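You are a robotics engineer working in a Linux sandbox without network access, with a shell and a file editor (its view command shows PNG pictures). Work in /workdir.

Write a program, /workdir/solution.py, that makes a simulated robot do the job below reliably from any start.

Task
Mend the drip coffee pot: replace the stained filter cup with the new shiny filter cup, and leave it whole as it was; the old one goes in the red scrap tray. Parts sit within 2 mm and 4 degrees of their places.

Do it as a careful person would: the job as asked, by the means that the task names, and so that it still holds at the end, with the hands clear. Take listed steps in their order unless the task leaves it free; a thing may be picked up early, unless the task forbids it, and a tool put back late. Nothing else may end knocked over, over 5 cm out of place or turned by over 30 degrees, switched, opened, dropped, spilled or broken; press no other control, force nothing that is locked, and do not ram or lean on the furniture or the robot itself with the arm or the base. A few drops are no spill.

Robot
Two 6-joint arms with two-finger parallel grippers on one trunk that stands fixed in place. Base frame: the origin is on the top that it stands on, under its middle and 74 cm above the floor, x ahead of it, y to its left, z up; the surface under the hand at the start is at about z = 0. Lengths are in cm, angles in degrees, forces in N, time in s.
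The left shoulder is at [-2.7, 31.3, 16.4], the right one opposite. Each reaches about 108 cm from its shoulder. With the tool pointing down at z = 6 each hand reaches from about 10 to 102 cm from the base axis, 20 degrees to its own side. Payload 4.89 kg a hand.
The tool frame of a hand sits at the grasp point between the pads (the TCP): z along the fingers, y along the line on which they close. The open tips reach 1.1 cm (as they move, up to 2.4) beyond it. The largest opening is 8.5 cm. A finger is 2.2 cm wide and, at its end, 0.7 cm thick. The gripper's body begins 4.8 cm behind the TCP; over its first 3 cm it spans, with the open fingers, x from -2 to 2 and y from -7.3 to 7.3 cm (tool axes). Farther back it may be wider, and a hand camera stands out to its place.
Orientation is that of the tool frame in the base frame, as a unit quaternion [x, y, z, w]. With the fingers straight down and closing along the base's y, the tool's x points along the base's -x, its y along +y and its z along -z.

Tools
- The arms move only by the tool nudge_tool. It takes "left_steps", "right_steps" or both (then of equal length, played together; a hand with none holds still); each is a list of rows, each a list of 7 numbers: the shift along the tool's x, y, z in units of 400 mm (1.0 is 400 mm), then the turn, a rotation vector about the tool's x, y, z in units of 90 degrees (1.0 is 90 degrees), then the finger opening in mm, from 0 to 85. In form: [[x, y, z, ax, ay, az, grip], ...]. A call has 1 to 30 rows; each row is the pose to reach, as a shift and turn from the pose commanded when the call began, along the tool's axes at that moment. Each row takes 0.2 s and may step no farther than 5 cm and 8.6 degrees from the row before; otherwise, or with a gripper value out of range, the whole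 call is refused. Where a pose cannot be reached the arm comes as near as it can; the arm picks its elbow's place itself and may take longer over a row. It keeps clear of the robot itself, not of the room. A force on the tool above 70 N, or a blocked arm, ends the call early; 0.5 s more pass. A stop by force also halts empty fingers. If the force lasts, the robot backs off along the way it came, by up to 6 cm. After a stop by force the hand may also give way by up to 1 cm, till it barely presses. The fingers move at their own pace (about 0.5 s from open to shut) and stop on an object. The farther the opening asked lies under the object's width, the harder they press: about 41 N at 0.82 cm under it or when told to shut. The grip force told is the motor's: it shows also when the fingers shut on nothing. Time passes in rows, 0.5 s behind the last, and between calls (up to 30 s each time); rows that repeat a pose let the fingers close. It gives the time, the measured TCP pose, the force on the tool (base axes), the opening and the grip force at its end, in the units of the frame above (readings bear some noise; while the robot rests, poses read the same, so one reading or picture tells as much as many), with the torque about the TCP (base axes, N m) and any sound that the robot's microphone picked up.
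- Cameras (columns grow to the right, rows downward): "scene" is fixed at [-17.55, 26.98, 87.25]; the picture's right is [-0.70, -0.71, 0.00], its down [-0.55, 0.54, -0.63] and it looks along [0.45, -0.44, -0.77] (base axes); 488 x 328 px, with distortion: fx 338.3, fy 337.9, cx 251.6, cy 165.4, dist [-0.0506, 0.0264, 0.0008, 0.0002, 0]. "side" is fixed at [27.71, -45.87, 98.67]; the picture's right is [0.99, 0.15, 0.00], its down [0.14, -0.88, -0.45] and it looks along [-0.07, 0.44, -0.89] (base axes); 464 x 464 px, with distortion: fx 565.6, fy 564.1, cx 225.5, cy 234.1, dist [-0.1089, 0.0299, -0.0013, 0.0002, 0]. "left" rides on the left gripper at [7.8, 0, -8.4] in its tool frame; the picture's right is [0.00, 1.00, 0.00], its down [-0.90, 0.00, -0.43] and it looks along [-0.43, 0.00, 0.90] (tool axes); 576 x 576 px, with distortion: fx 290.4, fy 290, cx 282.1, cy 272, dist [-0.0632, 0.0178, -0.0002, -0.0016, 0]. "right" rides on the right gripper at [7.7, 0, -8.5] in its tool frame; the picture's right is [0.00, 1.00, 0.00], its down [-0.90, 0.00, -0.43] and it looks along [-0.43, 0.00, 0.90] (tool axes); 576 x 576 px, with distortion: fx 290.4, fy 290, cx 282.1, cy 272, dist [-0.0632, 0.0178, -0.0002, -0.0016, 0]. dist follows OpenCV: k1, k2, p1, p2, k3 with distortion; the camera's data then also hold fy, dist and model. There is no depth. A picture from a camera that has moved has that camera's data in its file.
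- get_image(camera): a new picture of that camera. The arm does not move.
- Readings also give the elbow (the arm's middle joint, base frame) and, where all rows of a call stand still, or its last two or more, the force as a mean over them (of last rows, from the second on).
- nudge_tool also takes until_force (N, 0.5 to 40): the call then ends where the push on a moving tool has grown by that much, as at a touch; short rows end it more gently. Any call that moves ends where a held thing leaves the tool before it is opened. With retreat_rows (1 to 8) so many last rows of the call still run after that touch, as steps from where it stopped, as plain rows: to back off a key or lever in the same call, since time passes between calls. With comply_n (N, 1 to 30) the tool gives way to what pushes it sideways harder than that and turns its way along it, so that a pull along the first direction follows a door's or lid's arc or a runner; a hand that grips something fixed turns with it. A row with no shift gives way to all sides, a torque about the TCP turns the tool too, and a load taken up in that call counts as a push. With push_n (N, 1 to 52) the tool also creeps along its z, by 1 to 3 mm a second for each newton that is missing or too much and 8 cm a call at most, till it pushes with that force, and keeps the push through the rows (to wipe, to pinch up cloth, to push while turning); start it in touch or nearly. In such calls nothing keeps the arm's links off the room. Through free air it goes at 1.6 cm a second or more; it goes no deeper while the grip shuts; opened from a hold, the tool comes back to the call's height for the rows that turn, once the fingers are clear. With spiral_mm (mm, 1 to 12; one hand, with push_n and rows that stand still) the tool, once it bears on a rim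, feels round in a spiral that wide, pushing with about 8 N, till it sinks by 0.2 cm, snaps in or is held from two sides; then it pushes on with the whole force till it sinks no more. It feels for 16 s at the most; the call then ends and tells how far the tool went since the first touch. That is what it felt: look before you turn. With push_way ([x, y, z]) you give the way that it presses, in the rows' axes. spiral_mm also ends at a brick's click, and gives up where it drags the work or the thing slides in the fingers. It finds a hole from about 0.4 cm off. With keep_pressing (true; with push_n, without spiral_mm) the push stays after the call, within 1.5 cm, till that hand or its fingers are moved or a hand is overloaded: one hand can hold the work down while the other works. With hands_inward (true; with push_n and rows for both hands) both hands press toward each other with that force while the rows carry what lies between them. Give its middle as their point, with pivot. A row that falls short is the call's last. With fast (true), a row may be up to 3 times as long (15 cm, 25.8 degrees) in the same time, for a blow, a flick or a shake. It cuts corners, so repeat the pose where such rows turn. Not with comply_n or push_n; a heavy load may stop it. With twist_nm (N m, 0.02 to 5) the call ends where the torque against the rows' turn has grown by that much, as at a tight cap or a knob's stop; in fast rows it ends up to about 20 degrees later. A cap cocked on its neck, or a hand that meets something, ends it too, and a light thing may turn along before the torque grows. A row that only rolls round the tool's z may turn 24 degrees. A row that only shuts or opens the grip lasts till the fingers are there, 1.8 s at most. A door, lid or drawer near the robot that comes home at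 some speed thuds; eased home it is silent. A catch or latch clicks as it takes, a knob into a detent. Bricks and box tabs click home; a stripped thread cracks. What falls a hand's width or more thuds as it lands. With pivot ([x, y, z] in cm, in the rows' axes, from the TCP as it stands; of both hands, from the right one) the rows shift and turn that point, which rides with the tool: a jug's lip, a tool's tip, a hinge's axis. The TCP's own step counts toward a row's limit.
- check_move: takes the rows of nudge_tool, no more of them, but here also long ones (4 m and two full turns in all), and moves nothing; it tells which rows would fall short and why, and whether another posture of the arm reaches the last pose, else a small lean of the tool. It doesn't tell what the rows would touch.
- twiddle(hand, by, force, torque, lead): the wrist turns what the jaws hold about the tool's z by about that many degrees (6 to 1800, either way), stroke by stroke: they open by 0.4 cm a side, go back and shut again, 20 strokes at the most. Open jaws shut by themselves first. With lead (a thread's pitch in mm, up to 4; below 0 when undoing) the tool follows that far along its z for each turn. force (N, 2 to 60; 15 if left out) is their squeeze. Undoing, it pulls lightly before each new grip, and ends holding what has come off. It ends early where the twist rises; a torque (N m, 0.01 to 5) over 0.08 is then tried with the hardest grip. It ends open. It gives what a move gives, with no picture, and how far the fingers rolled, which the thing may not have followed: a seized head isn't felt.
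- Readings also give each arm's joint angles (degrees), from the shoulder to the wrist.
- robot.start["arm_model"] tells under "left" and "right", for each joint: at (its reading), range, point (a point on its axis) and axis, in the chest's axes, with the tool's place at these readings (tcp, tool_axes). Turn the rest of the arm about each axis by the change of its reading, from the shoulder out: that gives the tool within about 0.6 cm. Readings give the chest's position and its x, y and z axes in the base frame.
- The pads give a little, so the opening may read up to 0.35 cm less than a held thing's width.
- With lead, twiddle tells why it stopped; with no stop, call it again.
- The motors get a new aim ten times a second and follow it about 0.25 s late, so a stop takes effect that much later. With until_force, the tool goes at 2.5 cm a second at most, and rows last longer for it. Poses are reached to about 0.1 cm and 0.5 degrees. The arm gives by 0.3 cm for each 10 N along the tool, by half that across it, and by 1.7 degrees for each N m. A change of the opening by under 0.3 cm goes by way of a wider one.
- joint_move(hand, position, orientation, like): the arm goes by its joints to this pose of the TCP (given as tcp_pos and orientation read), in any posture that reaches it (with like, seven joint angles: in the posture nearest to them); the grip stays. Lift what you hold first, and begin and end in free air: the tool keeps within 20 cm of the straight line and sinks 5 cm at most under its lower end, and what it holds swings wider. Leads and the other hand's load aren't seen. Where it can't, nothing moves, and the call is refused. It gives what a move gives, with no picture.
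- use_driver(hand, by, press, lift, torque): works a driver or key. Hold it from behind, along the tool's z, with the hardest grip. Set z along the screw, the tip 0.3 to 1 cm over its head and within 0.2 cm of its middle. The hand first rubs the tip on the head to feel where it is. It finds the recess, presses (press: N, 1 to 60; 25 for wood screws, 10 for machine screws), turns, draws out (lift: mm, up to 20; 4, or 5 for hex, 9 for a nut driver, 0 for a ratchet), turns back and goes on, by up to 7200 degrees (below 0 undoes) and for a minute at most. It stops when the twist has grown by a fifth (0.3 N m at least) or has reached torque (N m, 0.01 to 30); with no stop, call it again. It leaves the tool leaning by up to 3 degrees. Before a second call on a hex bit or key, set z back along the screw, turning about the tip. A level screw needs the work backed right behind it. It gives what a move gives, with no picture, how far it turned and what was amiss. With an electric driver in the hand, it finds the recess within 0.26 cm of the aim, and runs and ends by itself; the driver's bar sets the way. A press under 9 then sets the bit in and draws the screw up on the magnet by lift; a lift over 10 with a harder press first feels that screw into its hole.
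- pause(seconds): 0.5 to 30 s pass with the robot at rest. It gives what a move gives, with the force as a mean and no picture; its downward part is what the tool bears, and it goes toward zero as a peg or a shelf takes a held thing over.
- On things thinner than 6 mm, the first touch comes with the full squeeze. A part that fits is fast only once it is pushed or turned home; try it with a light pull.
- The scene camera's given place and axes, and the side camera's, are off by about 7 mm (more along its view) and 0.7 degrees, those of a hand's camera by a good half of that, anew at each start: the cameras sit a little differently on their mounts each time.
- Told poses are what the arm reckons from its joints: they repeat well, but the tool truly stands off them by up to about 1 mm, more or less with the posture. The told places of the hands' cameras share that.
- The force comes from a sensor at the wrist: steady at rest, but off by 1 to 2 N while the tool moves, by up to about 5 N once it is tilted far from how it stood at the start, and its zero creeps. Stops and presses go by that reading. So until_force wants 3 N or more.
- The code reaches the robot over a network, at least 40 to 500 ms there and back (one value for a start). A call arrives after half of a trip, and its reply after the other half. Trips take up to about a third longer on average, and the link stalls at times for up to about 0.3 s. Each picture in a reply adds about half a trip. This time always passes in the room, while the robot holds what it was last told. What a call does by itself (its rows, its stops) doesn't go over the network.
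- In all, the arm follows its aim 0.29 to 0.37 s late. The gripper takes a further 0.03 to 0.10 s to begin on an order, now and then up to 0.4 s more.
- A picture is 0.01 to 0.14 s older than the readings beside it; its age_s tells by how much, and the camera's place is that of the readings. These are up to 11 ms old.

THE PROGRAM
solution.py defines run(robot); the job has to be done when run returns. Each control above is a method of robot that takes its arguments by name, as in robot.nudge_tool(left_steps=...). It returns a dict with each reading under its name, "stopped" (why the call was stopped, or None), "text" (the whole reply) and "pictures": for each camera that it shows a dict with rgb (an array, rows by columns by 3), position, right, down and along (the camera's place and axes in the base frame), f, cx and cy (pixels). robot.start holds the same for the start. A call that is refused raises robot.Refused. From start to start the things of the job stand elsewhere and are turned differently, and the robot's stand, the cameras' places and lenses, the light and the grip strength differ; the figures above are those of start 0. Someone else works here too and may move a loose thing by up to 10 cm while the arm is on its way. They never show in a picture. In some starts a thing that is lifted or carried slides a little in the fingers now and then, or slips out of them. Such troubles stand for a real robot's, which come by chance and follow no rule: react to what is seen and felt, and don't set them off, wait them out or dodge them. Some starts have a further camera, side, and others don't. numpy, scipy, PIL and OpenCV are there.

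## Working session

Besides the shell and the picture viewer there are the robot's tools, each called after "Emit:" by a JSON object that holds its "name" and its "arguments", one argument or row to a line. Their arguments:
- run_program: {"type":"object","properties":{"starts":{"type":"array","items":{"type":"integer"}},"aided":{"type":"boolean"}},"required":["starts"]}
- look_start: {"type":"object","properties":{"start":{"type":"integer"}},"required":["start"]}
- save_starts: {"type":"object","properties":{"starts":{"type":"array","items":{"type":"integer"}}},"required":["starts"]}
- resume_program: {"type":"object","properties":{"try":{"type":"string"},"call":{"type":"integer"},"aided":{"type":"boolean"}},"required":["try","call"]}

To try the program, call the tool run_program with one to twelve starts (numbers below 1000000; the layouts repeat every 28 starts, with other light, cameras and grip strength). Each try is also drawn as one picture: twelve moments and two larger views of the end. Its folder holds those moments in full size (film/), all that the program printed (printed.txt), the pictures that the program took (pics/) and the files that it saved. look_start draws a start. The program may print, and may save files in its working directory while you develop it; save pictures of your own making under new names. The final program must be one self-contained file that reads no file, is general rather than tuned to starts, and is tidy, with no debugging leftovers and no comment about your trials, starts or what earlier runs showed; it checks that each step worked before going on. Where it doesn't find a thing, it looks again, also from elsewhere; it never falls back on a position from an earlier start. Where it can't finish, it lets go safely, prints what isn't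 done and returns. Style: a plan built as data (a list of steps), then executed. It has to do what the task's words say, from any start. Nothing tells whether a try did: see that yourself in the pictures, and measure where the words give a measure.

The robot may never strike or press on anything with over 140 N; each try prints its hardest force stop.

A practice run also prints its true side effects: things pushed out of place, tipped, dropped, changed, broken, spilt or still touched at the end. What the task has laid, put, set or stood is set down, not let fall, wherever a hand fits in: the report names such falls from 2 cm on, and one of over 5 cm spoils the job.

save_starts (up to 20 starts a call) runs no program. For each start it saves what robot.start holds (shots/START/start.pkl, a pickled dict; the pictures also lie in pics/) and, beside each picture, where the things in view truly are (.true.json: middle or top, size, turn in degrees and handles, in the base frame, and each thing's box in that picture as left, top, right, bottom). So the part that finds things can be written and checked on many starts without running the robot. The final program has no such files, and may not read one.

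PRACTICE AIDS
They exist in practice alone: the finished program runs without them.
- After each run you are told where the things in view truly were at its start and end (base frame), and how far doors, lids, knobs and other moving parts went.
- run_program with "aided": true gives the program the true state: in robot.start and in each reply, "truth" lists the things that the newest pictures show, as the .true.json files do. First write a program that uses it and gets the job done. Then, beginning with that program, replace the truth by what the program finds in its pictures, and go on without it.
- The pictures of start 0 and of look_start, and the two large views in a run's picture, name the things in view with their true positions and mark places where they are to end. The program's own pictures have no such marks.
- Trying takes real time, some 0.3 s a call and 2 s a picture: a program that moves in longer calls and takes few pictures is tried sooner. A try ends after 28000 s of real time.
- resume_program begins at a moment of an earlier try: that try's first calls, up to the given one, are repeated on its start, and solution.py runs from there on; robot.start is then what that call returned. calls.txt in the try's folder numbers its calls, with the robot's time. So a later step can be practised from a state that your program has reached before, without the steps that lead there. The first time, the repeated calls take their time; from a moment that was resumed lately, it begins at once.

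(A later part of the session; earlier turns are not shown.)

Emit:
{"name": "run_program", "arguments": {
  "starts": [124,125,126,127,128,129,130,131,132,133,134,135]
}}

```text
start 124: the program ran to its end; ended at 356 s after 187 calls; force stops 0; side effects: none; picture: runs/039_start124/film.png
truly, at the start (base frame, cm): drip pot middle [25.7, -11.6, 4.2], turned -90.0 degrees; shiny filter cup middle [28.7, -23.9, 4.2], turned -180.0 degrees; drip pot lid middle [25.7, -11.5, 14.5], turned -90.0 degrees; stained filter cup middle [25.7, -11.5, 9.4], turned -90.0 degrees; scrap top [29.6, 15.6, 0.4], turned -80.0 degrees; dial middle [80.0, -14.0, 20.8], turned to 0.0 degrees (shut 0.0, open 355.0); drip coffee pot leaflet middle [49.6, -13.2, 13.3], turned -89.0 degrees; kitchen scale middle [83.0, -40.0, 16.9], turned 0.0 degrees; kitchen timer middle [80.0, -14.0, 17.7], turned 0.0 degrees; kitchen scale tare button middle [88.5, -48.6, 17.9], slid to -0.0 (shut 0.0, open 0.2)
truly, at the end (base frame, cm): drip pot middle [25.7, -11.6, 4.2], turned -90.0 degrees; shiny filter cup middle [25.7, -11.5, 9.4], turned -90.0 degrees; drip pot lid middle [25.7, -11.5, 14.5], turned -90.0 degrees; stained filter cup middle [29.6, 15.3, 3.8], turned -90.0 degrees; scrap top [29.6, 15.6, 0.4], turned -80.0 degrees; drip coffee pot leaflet middle [49.6, -13.2, 13.3], turned -89.0 degrees; coffee board middle [25.7, -11.5, 0.4], turned -90.0 degrees
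truly, parts that move: dial turns from 0 (shut) to 355 (open) degrees: 0 at the start, 0 to 0 on the way, 0 at the end; kitchen scale tare button slides from 0 (shut) to 2 (open) mm: -0 at the start, -0 to -0 on the way, -0 at the end; bag clip jaw turns from 0 (shut) to 110 (open) degrees: -0 at the start, -0 to -0 on the way, -0 at the end
Done: the pot is whole with the new cup, and the stained cup is in the tray.

start 125: the program ran to its end; ended at 322 s after 186 calls; force stops 0; side effects: none; picture: runs/039_start125/film.png
truly, at the start (base frame, cm): drip pot middle [39.3, -3.4, 4.2], turned 90.0 degrees; shiny filter cup middle [36.3, 8.9, 4.2], turned 0.0 degrees; drip pot lid middle [39.3, -3.5, 14.5], turned 90.0 degrees; stained filter cup middle [39.3, -3.5, 9.4], turned 90.0 degrees; scrap top [34.9, -32.5, 0.4], turned 90.0 degrees; red scrap tray middle [34.9, -32.5, 1.4], turned 90.0 degrees
truly, at the end (base frame, cm): drip pot middle [39.3, -3.3, 4.2], turned 90.0 degrees; shiny filter cup middle [39.3, -3.4, 9.4], turned 90.0 degrees; drip pot lid middle [39.3, -3.4, 14.5], turned 90.0 degrees; stained filter cup middle [35.1, -32.1, 3.8], turned 90.0 degrees; scrap top [34.9, -32.5, 0.4], turned 90.0 degrees; coffee board middle [39.3, -3.5, 0.4], turned 90.0 degrees; drip coffee pot leaflet middle [16.5, 0.1, 13.3], turned 91.0 degrees
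truly, parts that move: bag clip jaw turns from 0 (shut) to 110 (open) degrees: -0 at the start, -0 to -0 on the way, -0 at the end
Done: the pot is whole with the new cup, and the stained cup is in the tray.

start 126: the program ran to its end; ended at 382 s after 203 calls; force stops 0; side effects: none; picture: runs/039_start126/film.png
truly, at the start (base frame, cm): drip pot middle [20.7, -11.6, 4.2], turned -90.0 degrees; shiny filter cup middle [23.7, -23.9, 4.2], turned -180.0 degrees; drip pot lid middle [20.7, -11.5, 14.5], turned -90.0 degrees; stained filter cup middle [20.7, -11.5, 9.4], turned -90.0 degrees; scrap top [22.4, 14.8, 0.4], turned -84.0 degrees; drip coffee pot leaflet middle [44.4, -0.9, 13.3], turned -78.0 degrees; dial middle [75.0, -14.0, 20.8], turned to 0.0 degrees (shut 0.0, open 355.0); kitchen timer middle [75.0, -14.0, 17.7], turned 0.0 degrees; empty can middle [92.0, -10.0, 21.9], turned 0.0 degrees; empty can middle [89.0, -23.0, 21.9], turned 0.0 degrees; bag clip middle [46.7, 34.5, 0.6], turned -170.0 degrees; bag clip jaw middle [46.6, 35.0, 0.9], turned to -0.0 degrees (shut 0.0, open 110.0); kitchen scale middle [78.0, -40.0, 16.9], turned 0.0 degrees
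truly, at the end (base frame, cm): drip pot middle [20.7, -11.6, 4.2], turned -90.0 degrees; shiny filter cup middle [20.7, -11.4, 9.4], turned -90.0 degrees; drip pot lid middle [20.7, -11.5, 14.5], turned -90.0 degrees; stained filter cup middle [22.5, 14.5, 3.8], turned -90.0 degrees; scrap top [22.4, 14.8, 0.4], turned -84.0 degrees; drip coffee pot leaflet middle [44.4, -0.9, 13.3], turned -78.0 degrees; coffee board middle [20.7, -11.5, 0.4], turned -90.0 degrees
truly, parts that move: dial turns from 0 (shut) to 355 (open) degrees: 0 at the start, 0 to 0 on the way, 0 at the end; bag clip jaw turns from 0 (shut) to 110 (open) degrees: -0 at the start, -0 to -0 on the way, -0 at the end
put the spreader dish back: the dish is no longer where it was seen
Done: the pot is whole with the new cup, and the stained cup is in the tray.

start 127: the program ran to its end; ended at 320 s after 189 calls; force stops 0; side effects: none; picture: runs/039_start127/film.png
truly, at the start (base frame, cm): drip pot middle [15.7, -11.6, 4.2], turned -90.0 degrees; shiny filter cup middle [18.7, -23.9, 4.2], turned -180.0 degrees; drip pot lid middle [15.7, -11.5, 14.5], turned -90.0 degrees; stained filter cup middle [15.7, -11.5, 9.4], turned -90.0 degrees; scrap top [16.9, 15.4, 0.4], turned -70.0 degrees; dial middle [70.0, -14.0, 20.8], turned to 0.0 degrees (shut 0.0, open 355.0); kitchen timer middle [70.0, -14.0, 17.7], turned 0.0 degrees; drip coffee pot leaflet middle [39.1, -10.3, 13.3], turned -93.0 degrees; empty can middle [87.0, -10.0, 21.9], turned 0.0 degrees; empty can middle [84.0, -23.0, 21.9], turned 0.0 degrees; kitchen scale middle [73.0, -40.0, 16.9], turned 0.0 degrees; kitchen scale tare button middle [78.5, -48.6, 17.9], slid to -0.0 (shut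 0.0, open 0.2)
truly, at the end (base frame, cm): drip pot middle [15.7, -11.6, 4.2], turned -90.0 degrees; shiny filter cup middle [15.8, -11.5, 9.4], turned -84.0 degrees; drip pot lid middle [15.7, -11.5, 14.5], turned -89.0 degrees; stained filter cup middle [16.9, 15.1, 3.8], turned -90.0 degrees; scrap top [16.9, 15.4, 0.4], turned -70.0 degrees; drip coffee pot leaflet middle [39.1, -10.3, 13.3], turned -93.0 degrees; coffee board middle [15.7, -11.5, 0.4], turned -90.0 degrees
truly, parts that move: dial turns from 0 (shut) to 355 (open) degrees: 0 at the start, 0 to 0 on the way, 0 at the end; kitchen scale tare button slides from 0 (shut) to 2 (open) mm: -0 at the start, -0 to -0 on the way, -0 at the end; bag clip jaw turns from 0 (shut) to 110 (open) degrees: -0 at the start, -0 to -0 on the way, -0 at the end
Done: the pot is whole with the new cup, and the stained cup is in the tray.

start 128: the program ran to its end; ended at 371 s after 187 calls; force stops 0; side effects: none; picture: runs/039_start128/film.png
truly, at the start (base frame, cm): drip pot middle [39.3, -3.4, 4.2], turned 90.0 degrees; shiny filter cup middle [36.3, 8.9, 4.2], turned 0.0 degrees; drip pot lid middle [39.3, -3.5, 14.5], turned 90.0 degrees; stained filter cup middle [39.3, -3.5, 9.4], turned 90.0 degrees; scrap top [37.3, -34.7, 0.4], turned 108.0 degrees; red scrap tray middle [37.3, -34.7, 1.4], turned 108.0 degrees; coffee board middle [39.3, -3.5, 0.4], turned 90.0 degrees
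truly, at the end (base frame, cm): drip pot middle [39.3, -3.4, 4.2], turned 90.0 degrees; shiny filter cup middle [39.3, -3.5, 9.4], turned 90.0 degrees; drip pot lid middle [39.3, -3.5, 14.5], turned 90.0 degrees; stained filter cup middle [37.4, -34.4, 3.8], turned 90.0 degrees; scrap top [37.3, -34.7, 0.4], turned 108.0 degrees; coffee board middle [39.3, -3.5, 0.4], turned 90.0 degrees; drip coffee pot leaflet middle [16.0, 1.4, 13.3], turned 89.0 degrees
truly, parts that move: bag clip jaw turns from 0 (shut) to 110 (open) degrees: -0 at the start, -0 to -0 on the way, -0 at the end
Done: the pot is whole with the new cup, and the stained cup is in the tray.

start 129: the program ran to its end; ended at 330 s after 187 calls; force stops 0; side effects: none; picture: runs/039_start129/film.png
truly, at the start (base frame, cm): drip pot middle [38.6, -3.3, 4.2], turned 91.0 degrees; shiny filter cup middle [35.3, 8.9, 4.2], turned 1.0 degrees; drip pot lid middle [38.6, -3.4, 14.5], turned 91.0 degrees; stained filter cup middle [38.6, -3.4, 9.4], turned 91.0 degrees; scrap top [33.5, -32.6, 0.4], turned 114.0 degrees; red scrap tray middle [33.5, -32.6, 1.4], turned 114.0 degrees; drip coffee pot leaflet middle [17.1, 3.8, 13.3], turned 91.0 degrees; coffee board middle [38.6, -3.4, 0.4], turned 91.0 degrees
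truly, at the end (base frame, cm): drip pot middle [38.6, -3.3, 4.2], turned 91.0 degrees; shiny filter cup middle [38.5, -3.4, 9.4], turned 91.0 degrees; drip pot lid middle [38.6, -3.5, 14.5], turned 92.0 degrees; stained filter cup middle [33.6, -32.3, 3.8], turned 91.0 degrees; scrap top [33.5, -32.6, 0.4], turned 114.0 degrees; coffee board middle [38.6, -3.4, 0.4], turned 91.0 degrees; drip coffee pot leaflet middle [17.1, 3.8, 13.3], turned 91.0 degrees
truly, parts that move: bag clip jaw turns from 0 (shut) to 110 (open) degrees: -0 at the start, -0 to -0 on the way, -0 at the end
Done: the pot is whole with the new cup, and the stained cup is in the tray.

start 130: the program ran to its end; ended at 337 s after 187 calls; force stops 0; side effects: none; picture: runs/039_start130/film.png
truly, at the start (base frame, cm): drip pot middle [39.3, -3.4, 4.2], turned 90.0 degrees; shiny filter cup middle [36.3, 8.9, 4.2], turned 0.0 degrees; drip pot lid middle [39.3, -3.5, 14.5], turned 90.0 degrees; stained filter cup middle [39.3, -3.5, 9.4], turned 90.0 degrees; scrap top [38.7, -31.8, 0.4], turned 110.0 degrees; red scrap tray middle [38.7, -31.8, 1.4], turned 110.0 degrees; coffee board middle [39.3, -3.5, 0.4], turned 90.0 degrees
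truly, at the end (base frame, cm): drip pot middle [39.3, -3.4, 4.2], turned 90.0 degrees; shiny filter cup middle [39.3, -3.5, 9.4], turned 90.0 degrees; drip pot lid middle [39.3, -3.4, 14.5], turned 90.0 degrees; stained filter cup middle [38.9, -31.5, 3.8], turned 91.0 degrees; scrap top [38.7, -31.8, 0.4], turned 110.0 degrees; coffee board middle [39.3, -3.5, 0.4], turned 90.0 degrees; drip coffee pot leaflet middle [16.9, 0.0, 13.3], turned 89.0 degrees
truly, parts that move: bag clip jaw turns from 0 (shut) to 110 (open) degrees: -0 at the start, -0 to -0 on the way, -0 at the end
Done: the pot is whole with the new cup, and the stained cup is in the tray.

start 131: the program ran to its end; ended at 382 s after 188 calls; force stops 0; side effects: none; picture: runs/039_start131/film.png
truly, at the start (base frame, cm): drip pot middle [15.7, -11.6, 4.2], turned -90.0 degrees; shiny filter cup middle [18.7, -23.9, 4.2], turned 180.0 degrees; drip pot lid middle [15.7, -11.5, 14.5], turned -90.0 degrees; stained filter cup middle [15.7, -11.5, 9.4], turned -90.0 degrees; scrap top [16.5, 15.3, 0.4], turned -75.0 degrees; drip coffee pot leaflet middle [39.0, -4.6, 13.3], turned -100.0 degrees; dial middle [70.0, -14.0, 20.8], turned to 0.0 degrees (shut 0.0, open 355.0); kitchen timer middle [70.0, -14.0, 17.7], turned 0.0 degrees; kitchen scale middle [73.0, -40.0, 16.9], turned 0.0 degrees; kitchen scale tare button middle [78.5, -48.6, 17.9], slid to -0.0 (shut 0.0, open 0.2); coffee board middle [15.7, -11.5, 0.4], turned -90.0 degrees; red scrap tray middle [16.5, 15.3, 1.4], turned -75.0 degrees
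truly, at the end (base frame, cm): drip pot middle [15.7, -11.6, 4.2], turned -90.0 degrees; shiny filter cup middle [15.7, -11.6, 9.4], turned -90.0 degrees; drip pot lid middle [15.7, -11.5, 14.5], turned -90.0 degrees; stained filter cup middle [16.5, 15.0, 3.8], turned -90.0 degrees; scrap top [16.5, 15.3, 0.4], turned -75.0 degrees; drip coffee pot leaflet middle [39.0, -4.6, 13.3], turned -100.0 degrees; coffee board middle [15.7, -11.5, 0.4], turned -90.0 degrees
truly, parts that move: dial turns from 0 (shut) to 355 (open) degrees: 0 at the start, 0 to 0 on the way, 0 at the end; kitchen scale tare button slides from 0 (shut) to 2 (open) mm: -0 at the start, -0 to -0 on the way, -0 at the end; bag clip jaw turns from 0 (shut) to 110 (open) degrees: -0 at the start, -0 to -0 on the way, -0 at the end
Done: the pot is whole with the new cup, and the stained cup is in the tray.

start 132: the program ran to its end; ended at 367 s after 188 calls; force stops 0; side effects: none; picture: runs/039_start132/film.png
truly, at the start (base frame, cm): drip pot middle [25.7, -11.6, 4.2], turned -90.0 degrees; shiny filter cup middle [28.7, -23.9, 4.2], turned 180.0 degrees; drip pot lid middle [25.7, -11.5, 14.5], turned -90.0 degrees; stained filter cup middle [25.7, -11.5, 9.4], turned -90.0 degrees; scrap top [25.8, 13.2, 0.4], turned -90.0 degrees; drip coffee pot leaflet middle [48.2, -9.0, 13.3], turned -82.0 degrees; dial middle [80.0, -14.0, 20.8], turned to 0.0 degrees (shut 0.0, open 355.0); kitchen timer middle [80.0, -14.0, 17.7], turned 0.0 degrees; kitchen scale middle [83.0, -40.0, 16.9], turned 0.0 degrees; kitchen scale tare button middle [88.5, -48.6, 17.9], slid to -0.0 (shut 0.0, open 0.2); empty can middle [97.0, -10.0, 21.9], turned 0.0 degrees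; empty can middle [94.0, -23.0, 21.9], turned 0.0 degrees; coffee board middle [25.7, -11.5, 0.4], turned -90.0 degrees
truly, at the end (base frame, cm): drip pot middle [25.7, -11.6, 4.2], turned -90.0 degrees; shiny filter cup middle [25.7, -11.6, 9.4], turned -86.0 degrees; drip pot lid middle [25.7, -11.5, 14.5], turned -90.0 degrees; stained filter cup middle [26.0, 13.0, 3.8], turned -90.0 degrees; scrap top [25.8, 13.2, 0.4], turned -90.0 degrees; drip coffee pot leaflet middle [48.2, -9.0, 13.3], turned -82.0 degrees; coffee board middle [25.7, -11.5, 0.4], turned -90.0 degrees
truly, parts that move: dial turns from 0 (shut) to 355 (open) degrees: 0 at the start, 0 to 0 on the way, 0 at the end; kitchen scale tare button slides from 0 (shut) to 2 (open) mm: -0 at the start, -0 to -0 on the way, -0 at the end; bag clip jaw turns from 0 (shut) to 110 (open) degrees: -0 at the start, -0 to -0 on the way, -0 at the end
Done: the pot is whole with the new cup, and the stained cup is in the tray.

start 133: the program ran to its end; ended at 311 s after 187 calls; force stops 0; side effects: none; picture: runs/039_start133/film.png
truly, at the start (base frame, cm): drip pot middle [25.7, -11.6, 4.2], turned -90.0 degrees; shiny filter cup middle [28.7, -23.9, 4.2], turned 180.0 degrees; drip pot lid middle [25.7, -11.5, 14.5], turned -90.0 degrees; stained filter cup middle [25.7, -11.5, 9.4], turned -90.0 degrees; scrap top [27.9, 14.7, 0.4], turned -100.0 degrees; drip coffee pot leaflet middle [47.8, -10.2, 13.3], turned -87.0 degrees; dial middle [80.0, -14.0, 20.8], turned to 0.0 degrees (shut 0.0, open 355.0); kitchen scale middle [83.0, -40.0, 16.9], turned 0.0 degrees; kitchen timer middle [80.0, -14.0, 17.7], turned 0.0 degrees; kitchen scale tare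 button middle [88.5, -48.6, 17.9], slid to -0.0 (shut 0.0, open 0.2); red scrap tray middle [27.9, 14.7, 1.4], turned -100.0 degrees
truly, at the end (base frame, cm): drip pot middle [25.7, -11.6, 4.2], turned -90.0 degrees; shiny filter cup middle [25.7, -11.5, 9.4], turned -90.0 degrees; drip pot lid middle [25.6, -11.6, 14.5], turned -90.0 degrees; stained filter cup middle [28.1, 14.4, 3.8], turned -90.0 degrees; scrap top [27.9, 14.7, 0.4], turned -100.0 degrees; drip coffee pot leaflet middle [47.8, -10.2, 13.3], turned -87.0 degrees; coffee board middle [25.7, -11.5, 0.4], turned -90.0 degrees
truly, parts that move: dial turns from 0 (shut) to 355 (open) degrees: 0 at the start, 0 to 0 on the way, 0 at the end; kitchen scale tare button slides from 0 (shut) to 2 (open) mm: -0 at the start, -0 to -0 on the way, -0 at the end; bag clip jaw turns from 0 (shut) to 110 (open) degrees: -0 at the start, -0 to -0 on the way, -0 at the end
Done: the pot is whole with the new cup, and the stained cup is in the tray.

start 134: the program ran to its end; ended at 360 s after 203 calls; force stops 0; side effects: none; picture: runs/039_start134/film.png
truly, at the start (base frame, cm): drip pot middle [15.7, -11.6, 4.2], turned -90.0 degrees; shiny filter cup middle [18.7, -23.9, 4.2], turned 180.0 degrees; drip pot lid middle [15.7, -11.5, 14.5], turned -90.0 degrees; stained filter cup middle [15.7, -11.5, 9.4], turned -90.0 degrees; scrap top [16.5, 18.0, 0.4], turned -126.0 degrees; dial middle [70.0, -14.0, 20.8], turned to 0.0 degrees (shut 0.0, open 355.0); kitchen timer middle [70.0, -14.0, 17.7], turned 0.0 degrees; drip coffee pot leaflet middle [37.8, -17.3, 13.3], turned -98.0 degrees; empty can middle [84.0, -23.0, 21.9], turned 0.0 degrees; empty can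 middle [87.0, -10.0, 21.9], turned 0.0 degrees; kitchen scale middle [73.0, -40.0, 16.9], turned 0.0 degrees
truly, at the end (base frame, cm): drip pot middle [15.7, -11.6, 4.2], turned -90.0 degrees; shiny filter cup middle [15.7, -11.6, 9.4], turned -90.0 degrees; drip pot lid middle [15.8, -11.6, 14.5], turned -62.0 degrees; stained filter cup middle [16.6, 17.6, 3.8], turned -95.0 degrees; scrap top [16.5, 18.0, 0.4], turned -126.0 degrees; drip coffee pot leaflet middle [37.8, -17.3, 13.3], turned -98.0 degrees; coffee board middle [15.7, -11.5, 0.4], turned -90.0 degrees
truly, parts that move: dial turns from 0 (shut) to 355 (open) degrees: 0 at the start, 0 to 0 on the way, 0 at the end; bag clip jaw turns from 0 (shut) to 110 (open) degrees: -0 at the start, -0 to -0 on the way, -0 at the end
put the lid back: the lid is no longer where it was seen
Done: the pot is whole with the new cup, and the stained cup is in the tray.

start 135: the program ran to its end; ended at 345 s after 202 calls; force stops 0; side effects: none; picture: runs/039_start135/film.png
truly, at the start (base frame, cm): drip pot middle [25.7, -11.6, 4.2], turned -90.0 degrees; shiny filter cup middle [28.7, -23.9, 4.2], turned 180.0 degrees; drip pot lid middle [25.7, -11.5, 14.5], turned -90.0 degrees; stained filter cup middle [25.7, -11.5, 9.4], turned -90.0 degrees; scrap top [26.7, 14.6, 0.4], turned -100.0 degrees; drip coffee pot leaflet middle [48.4, -7.2, 13.3], turned -99.0 degrees; dial middle [80.0, -14.0, 20.8], turned to 0.0 degrees (shut 0.0, open 355.0); kitchen timer middle [80.0, -14.0, 17.7], turned 0.0 degrees; kitchen scale middle [83.0, -40.0, 16.9], turned 0.0 degrees; kitchen scale tare button middle [88.5, -48.6, 17.9], slid to -0.0 (shut 0.0, open 0.2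); empty can middle [97.0, -10.0, 21.9], turned 0.0 degrees; empty can middle [94.0, -23.0, 21.9], turned 0.0 degrees; coffee board middle [25.7, -11.5, 0.4], turned -90.0 degrees
truly, at the end (base frame, cm): drip pot middle [25.7, -11.6, 4.2], turned -90.0 degrees; shiny filter cup middle [25.7, -11.5, 9.4], turned -90.0 degrees; drip pot lid middle [25.7, -11.6, 14.5], turned -89.0 degrees; stained filter cup middle [26.8, 14.3, 3.8], turned -90.0 degrees; scrap top [26.7, 14.6, 0.4], turned -100.0 degrees; drip coffee pot leaflet middle [48.4, -7.2, 13.3], turned -99.0 degrees; coffee board middle [25.7, -11.5, 0.4], turned -90.0 degrees
truly, parts that move: dial turns from 0 (shut) to 355 (open) degrees: 0 at the start, 0 to 0 on the way, 0 at the end; kitchen scale tare button slides from 0 (shut) to 2 (open) mm: -0 at the start, -0 to -0 on the way, -0 at the end; bag clip jaw turns from 0 (shut) to 110 (open) degrees: -0 at the start, -0 to -0 on the way, -0 at the end
put the press disc back: the disc is no longer where it was seen
Done: the pot is whole with the new cup, and the stained cup is in the tray.
```

View /workdir/runs/039_start134/film.png

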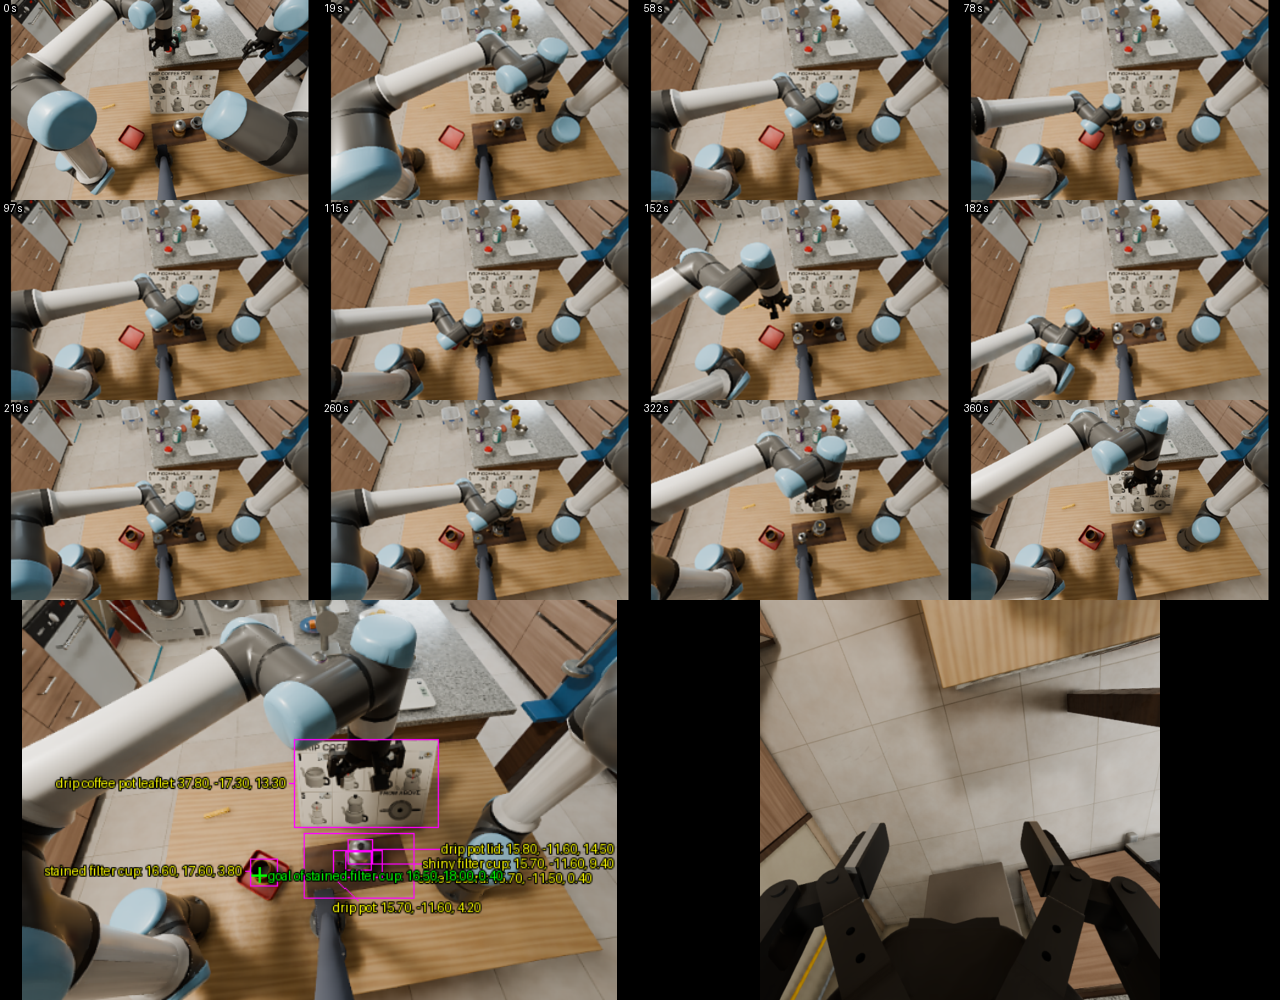

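View /workdir/runs/039_start126/film.png

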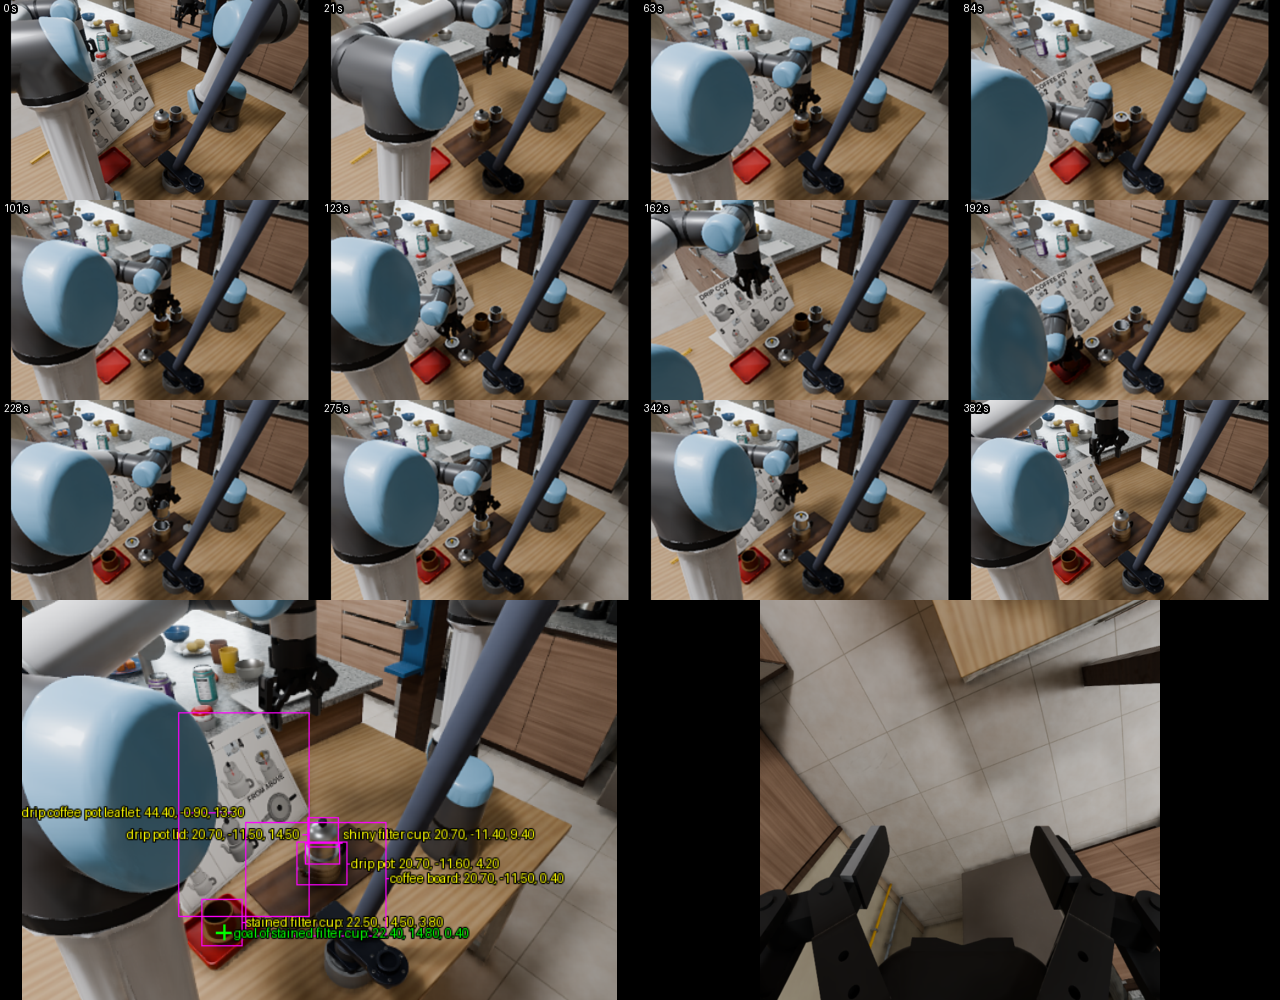

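```bash
cd /workdir; for s in 124 125 126 127 128 129 130 131 132 133 134 135; do echo "$s: $(ls runs/039_start$s/pics/*.png | wc -l) pics; $(ls runs/039_start$s)"| tr '\n' ' '; echo; done; ls runs/039_start134/pics | grep png | tail -22; cat runs/039_start134/printed.txt
```

```text
124: 55 pics; calls.txt film film.png pics printed.txt solution.py 
125: 55 pics; calls.txt film film.png pics printed.txt solution.py 
126: 60 pics; calls.txt film film.png pics printed.txt solution.py 
127: 55 pics; calls.txt film film.png pics printed.txt solution.py 
128: 55 pics; calls.txt film film.png pics printed.txt solution.py 
129: 55 pics; calls.txt film film.png pics printed.txt solution.py 
130: 55 pics; calls.txt film film.png pics printed.txt solution.py 
131: 55 pics; calls.txt film film.png pics printed.txt solution.py 
132: 55 pics; calls.txt film film.png pics printed.txt solution.py 
133: 55 pics; calls.txt film film.png pics printed.txt solution.py 
134: 60 pics; calls.txt film film.png pics printed.txt solution.py 
135: 60 pics; calls.txt film film.png pics printed.txt solution.py 
151_left.png
159_left.png
161_left.png
169_left.png
171_left.png
174_left.png
178_left.png
186_left.png
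188_left.png
194_left.png
196_left.png
200_left.png
203_left.png
207_left.png
209_left.png
212_left.png
215_left.png
218_left.png
226_left.png
228_left.png
234_left.png
237_left.png
put the lid back: the lid is no longer where it was seen
Done: the pot is whole with the new cup, and the stained cup is in the tray.
```

```bash
cd /workdir && ls runs/039_start134/pics | grep png | tr '\n' ' '; cat dev/crop.py; ls pics | head -80 | tr '\n' ' '; ls shots | head -40 | tr '\n' ' '; cat start0/pics/000_side.true.json 2>/dev/null | head -c 2500
```

```text
000_left.png 000_right.png 000_scene.png 000_side.png 003_left.png 010_left.png 013_left.png 016_left.png 019_left.png 021_left.png 024_left.png 026_left.png 029_left.png 031_left.png 038_left.png 043_left.png 052_left.png 054_left.png 057_left.png 065_left.png 074_left.png 076_left.png 078_left.png 087_left.png 094_left.png 097_left.png 099_left.png 101_left.png 109_left.png 116_left.png 118_left.png 122_left.png 125_left.png 133_left.png 135_left.png 142_left.png 144_left.png 148_left.png 151_left.png 159_left.png 161_left.png 169_left.png 171_left.png 174_left.png 178_left.png 186_left.png 188_left.png 194_left.png 196_left.png 200_left.png 203_left.png 207_left.png 209_left.png 212_left.png 215_left.png 218_left.png 226_left.png 228_left.png 234_left.png 237_left.png import sys,cv2,glob,numpy as np
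ims=[]
for a in sys.argv[3:]:
    run,ns=a.split(':')
    for n in ns.split(','):
        f=glob.glob(f'runs/{run}/pics/{int(n):03d}_*.png')[0]; im=cv2.imread(f); h,w=im.shape[:2]
        im=cv2.resize(im[:int(h*.75),int(w*.125):int(w*.875)],(300,300),interpolation=cv2.INTER_AREA)
        im=(255*(im/255.)**0.7).astype(np.uint8)
        cv2.putText(im,run.split('start')[1]+':'+n,(5,16),0,0.5,(0,255,255),1); ims.append(im)
cols=int(sys.argv[2])
while len(ims)%cols: ims.append(np.zeros_like(ims[0]))
cv2.imwrite(sys.argv[1],np.vstack([np.hstack(ims[i:i+cols]) for i in range(0,len(ims),cols)]))
leaf.png m_left_0.png m_left_1.png m_right_0.png m_right_1.png m_scene_0.png m_scene_1.png m_side_0.png m_side_1.png t.png t111.png tA.png tB.png 0 1 10 11 12 13 14 15 16 17 18 19 2 20 21 22 23 24 25 26 27 3 4 5 6 7 8 9 
```

View /workdir/pics/leaf.png

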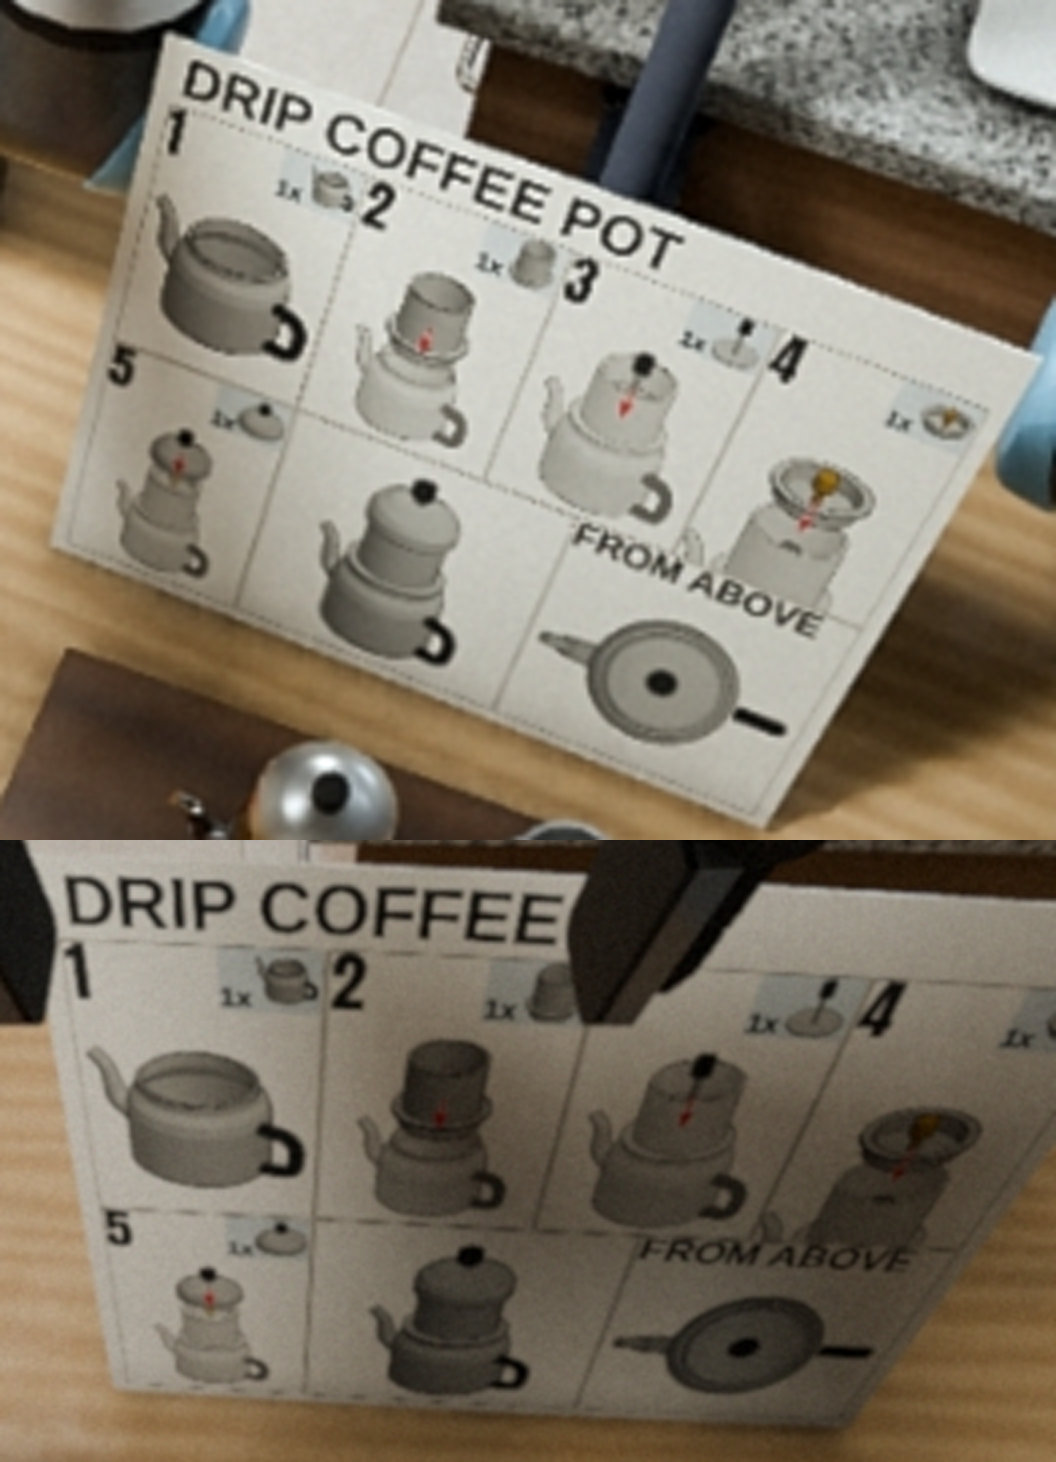

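```bash
cd /workdir && python dev/crop.py pics/tA.png 4 039_start134:29,31,57,78,159,186,188,194,200,218,234,237
```

```text
(no output)
```

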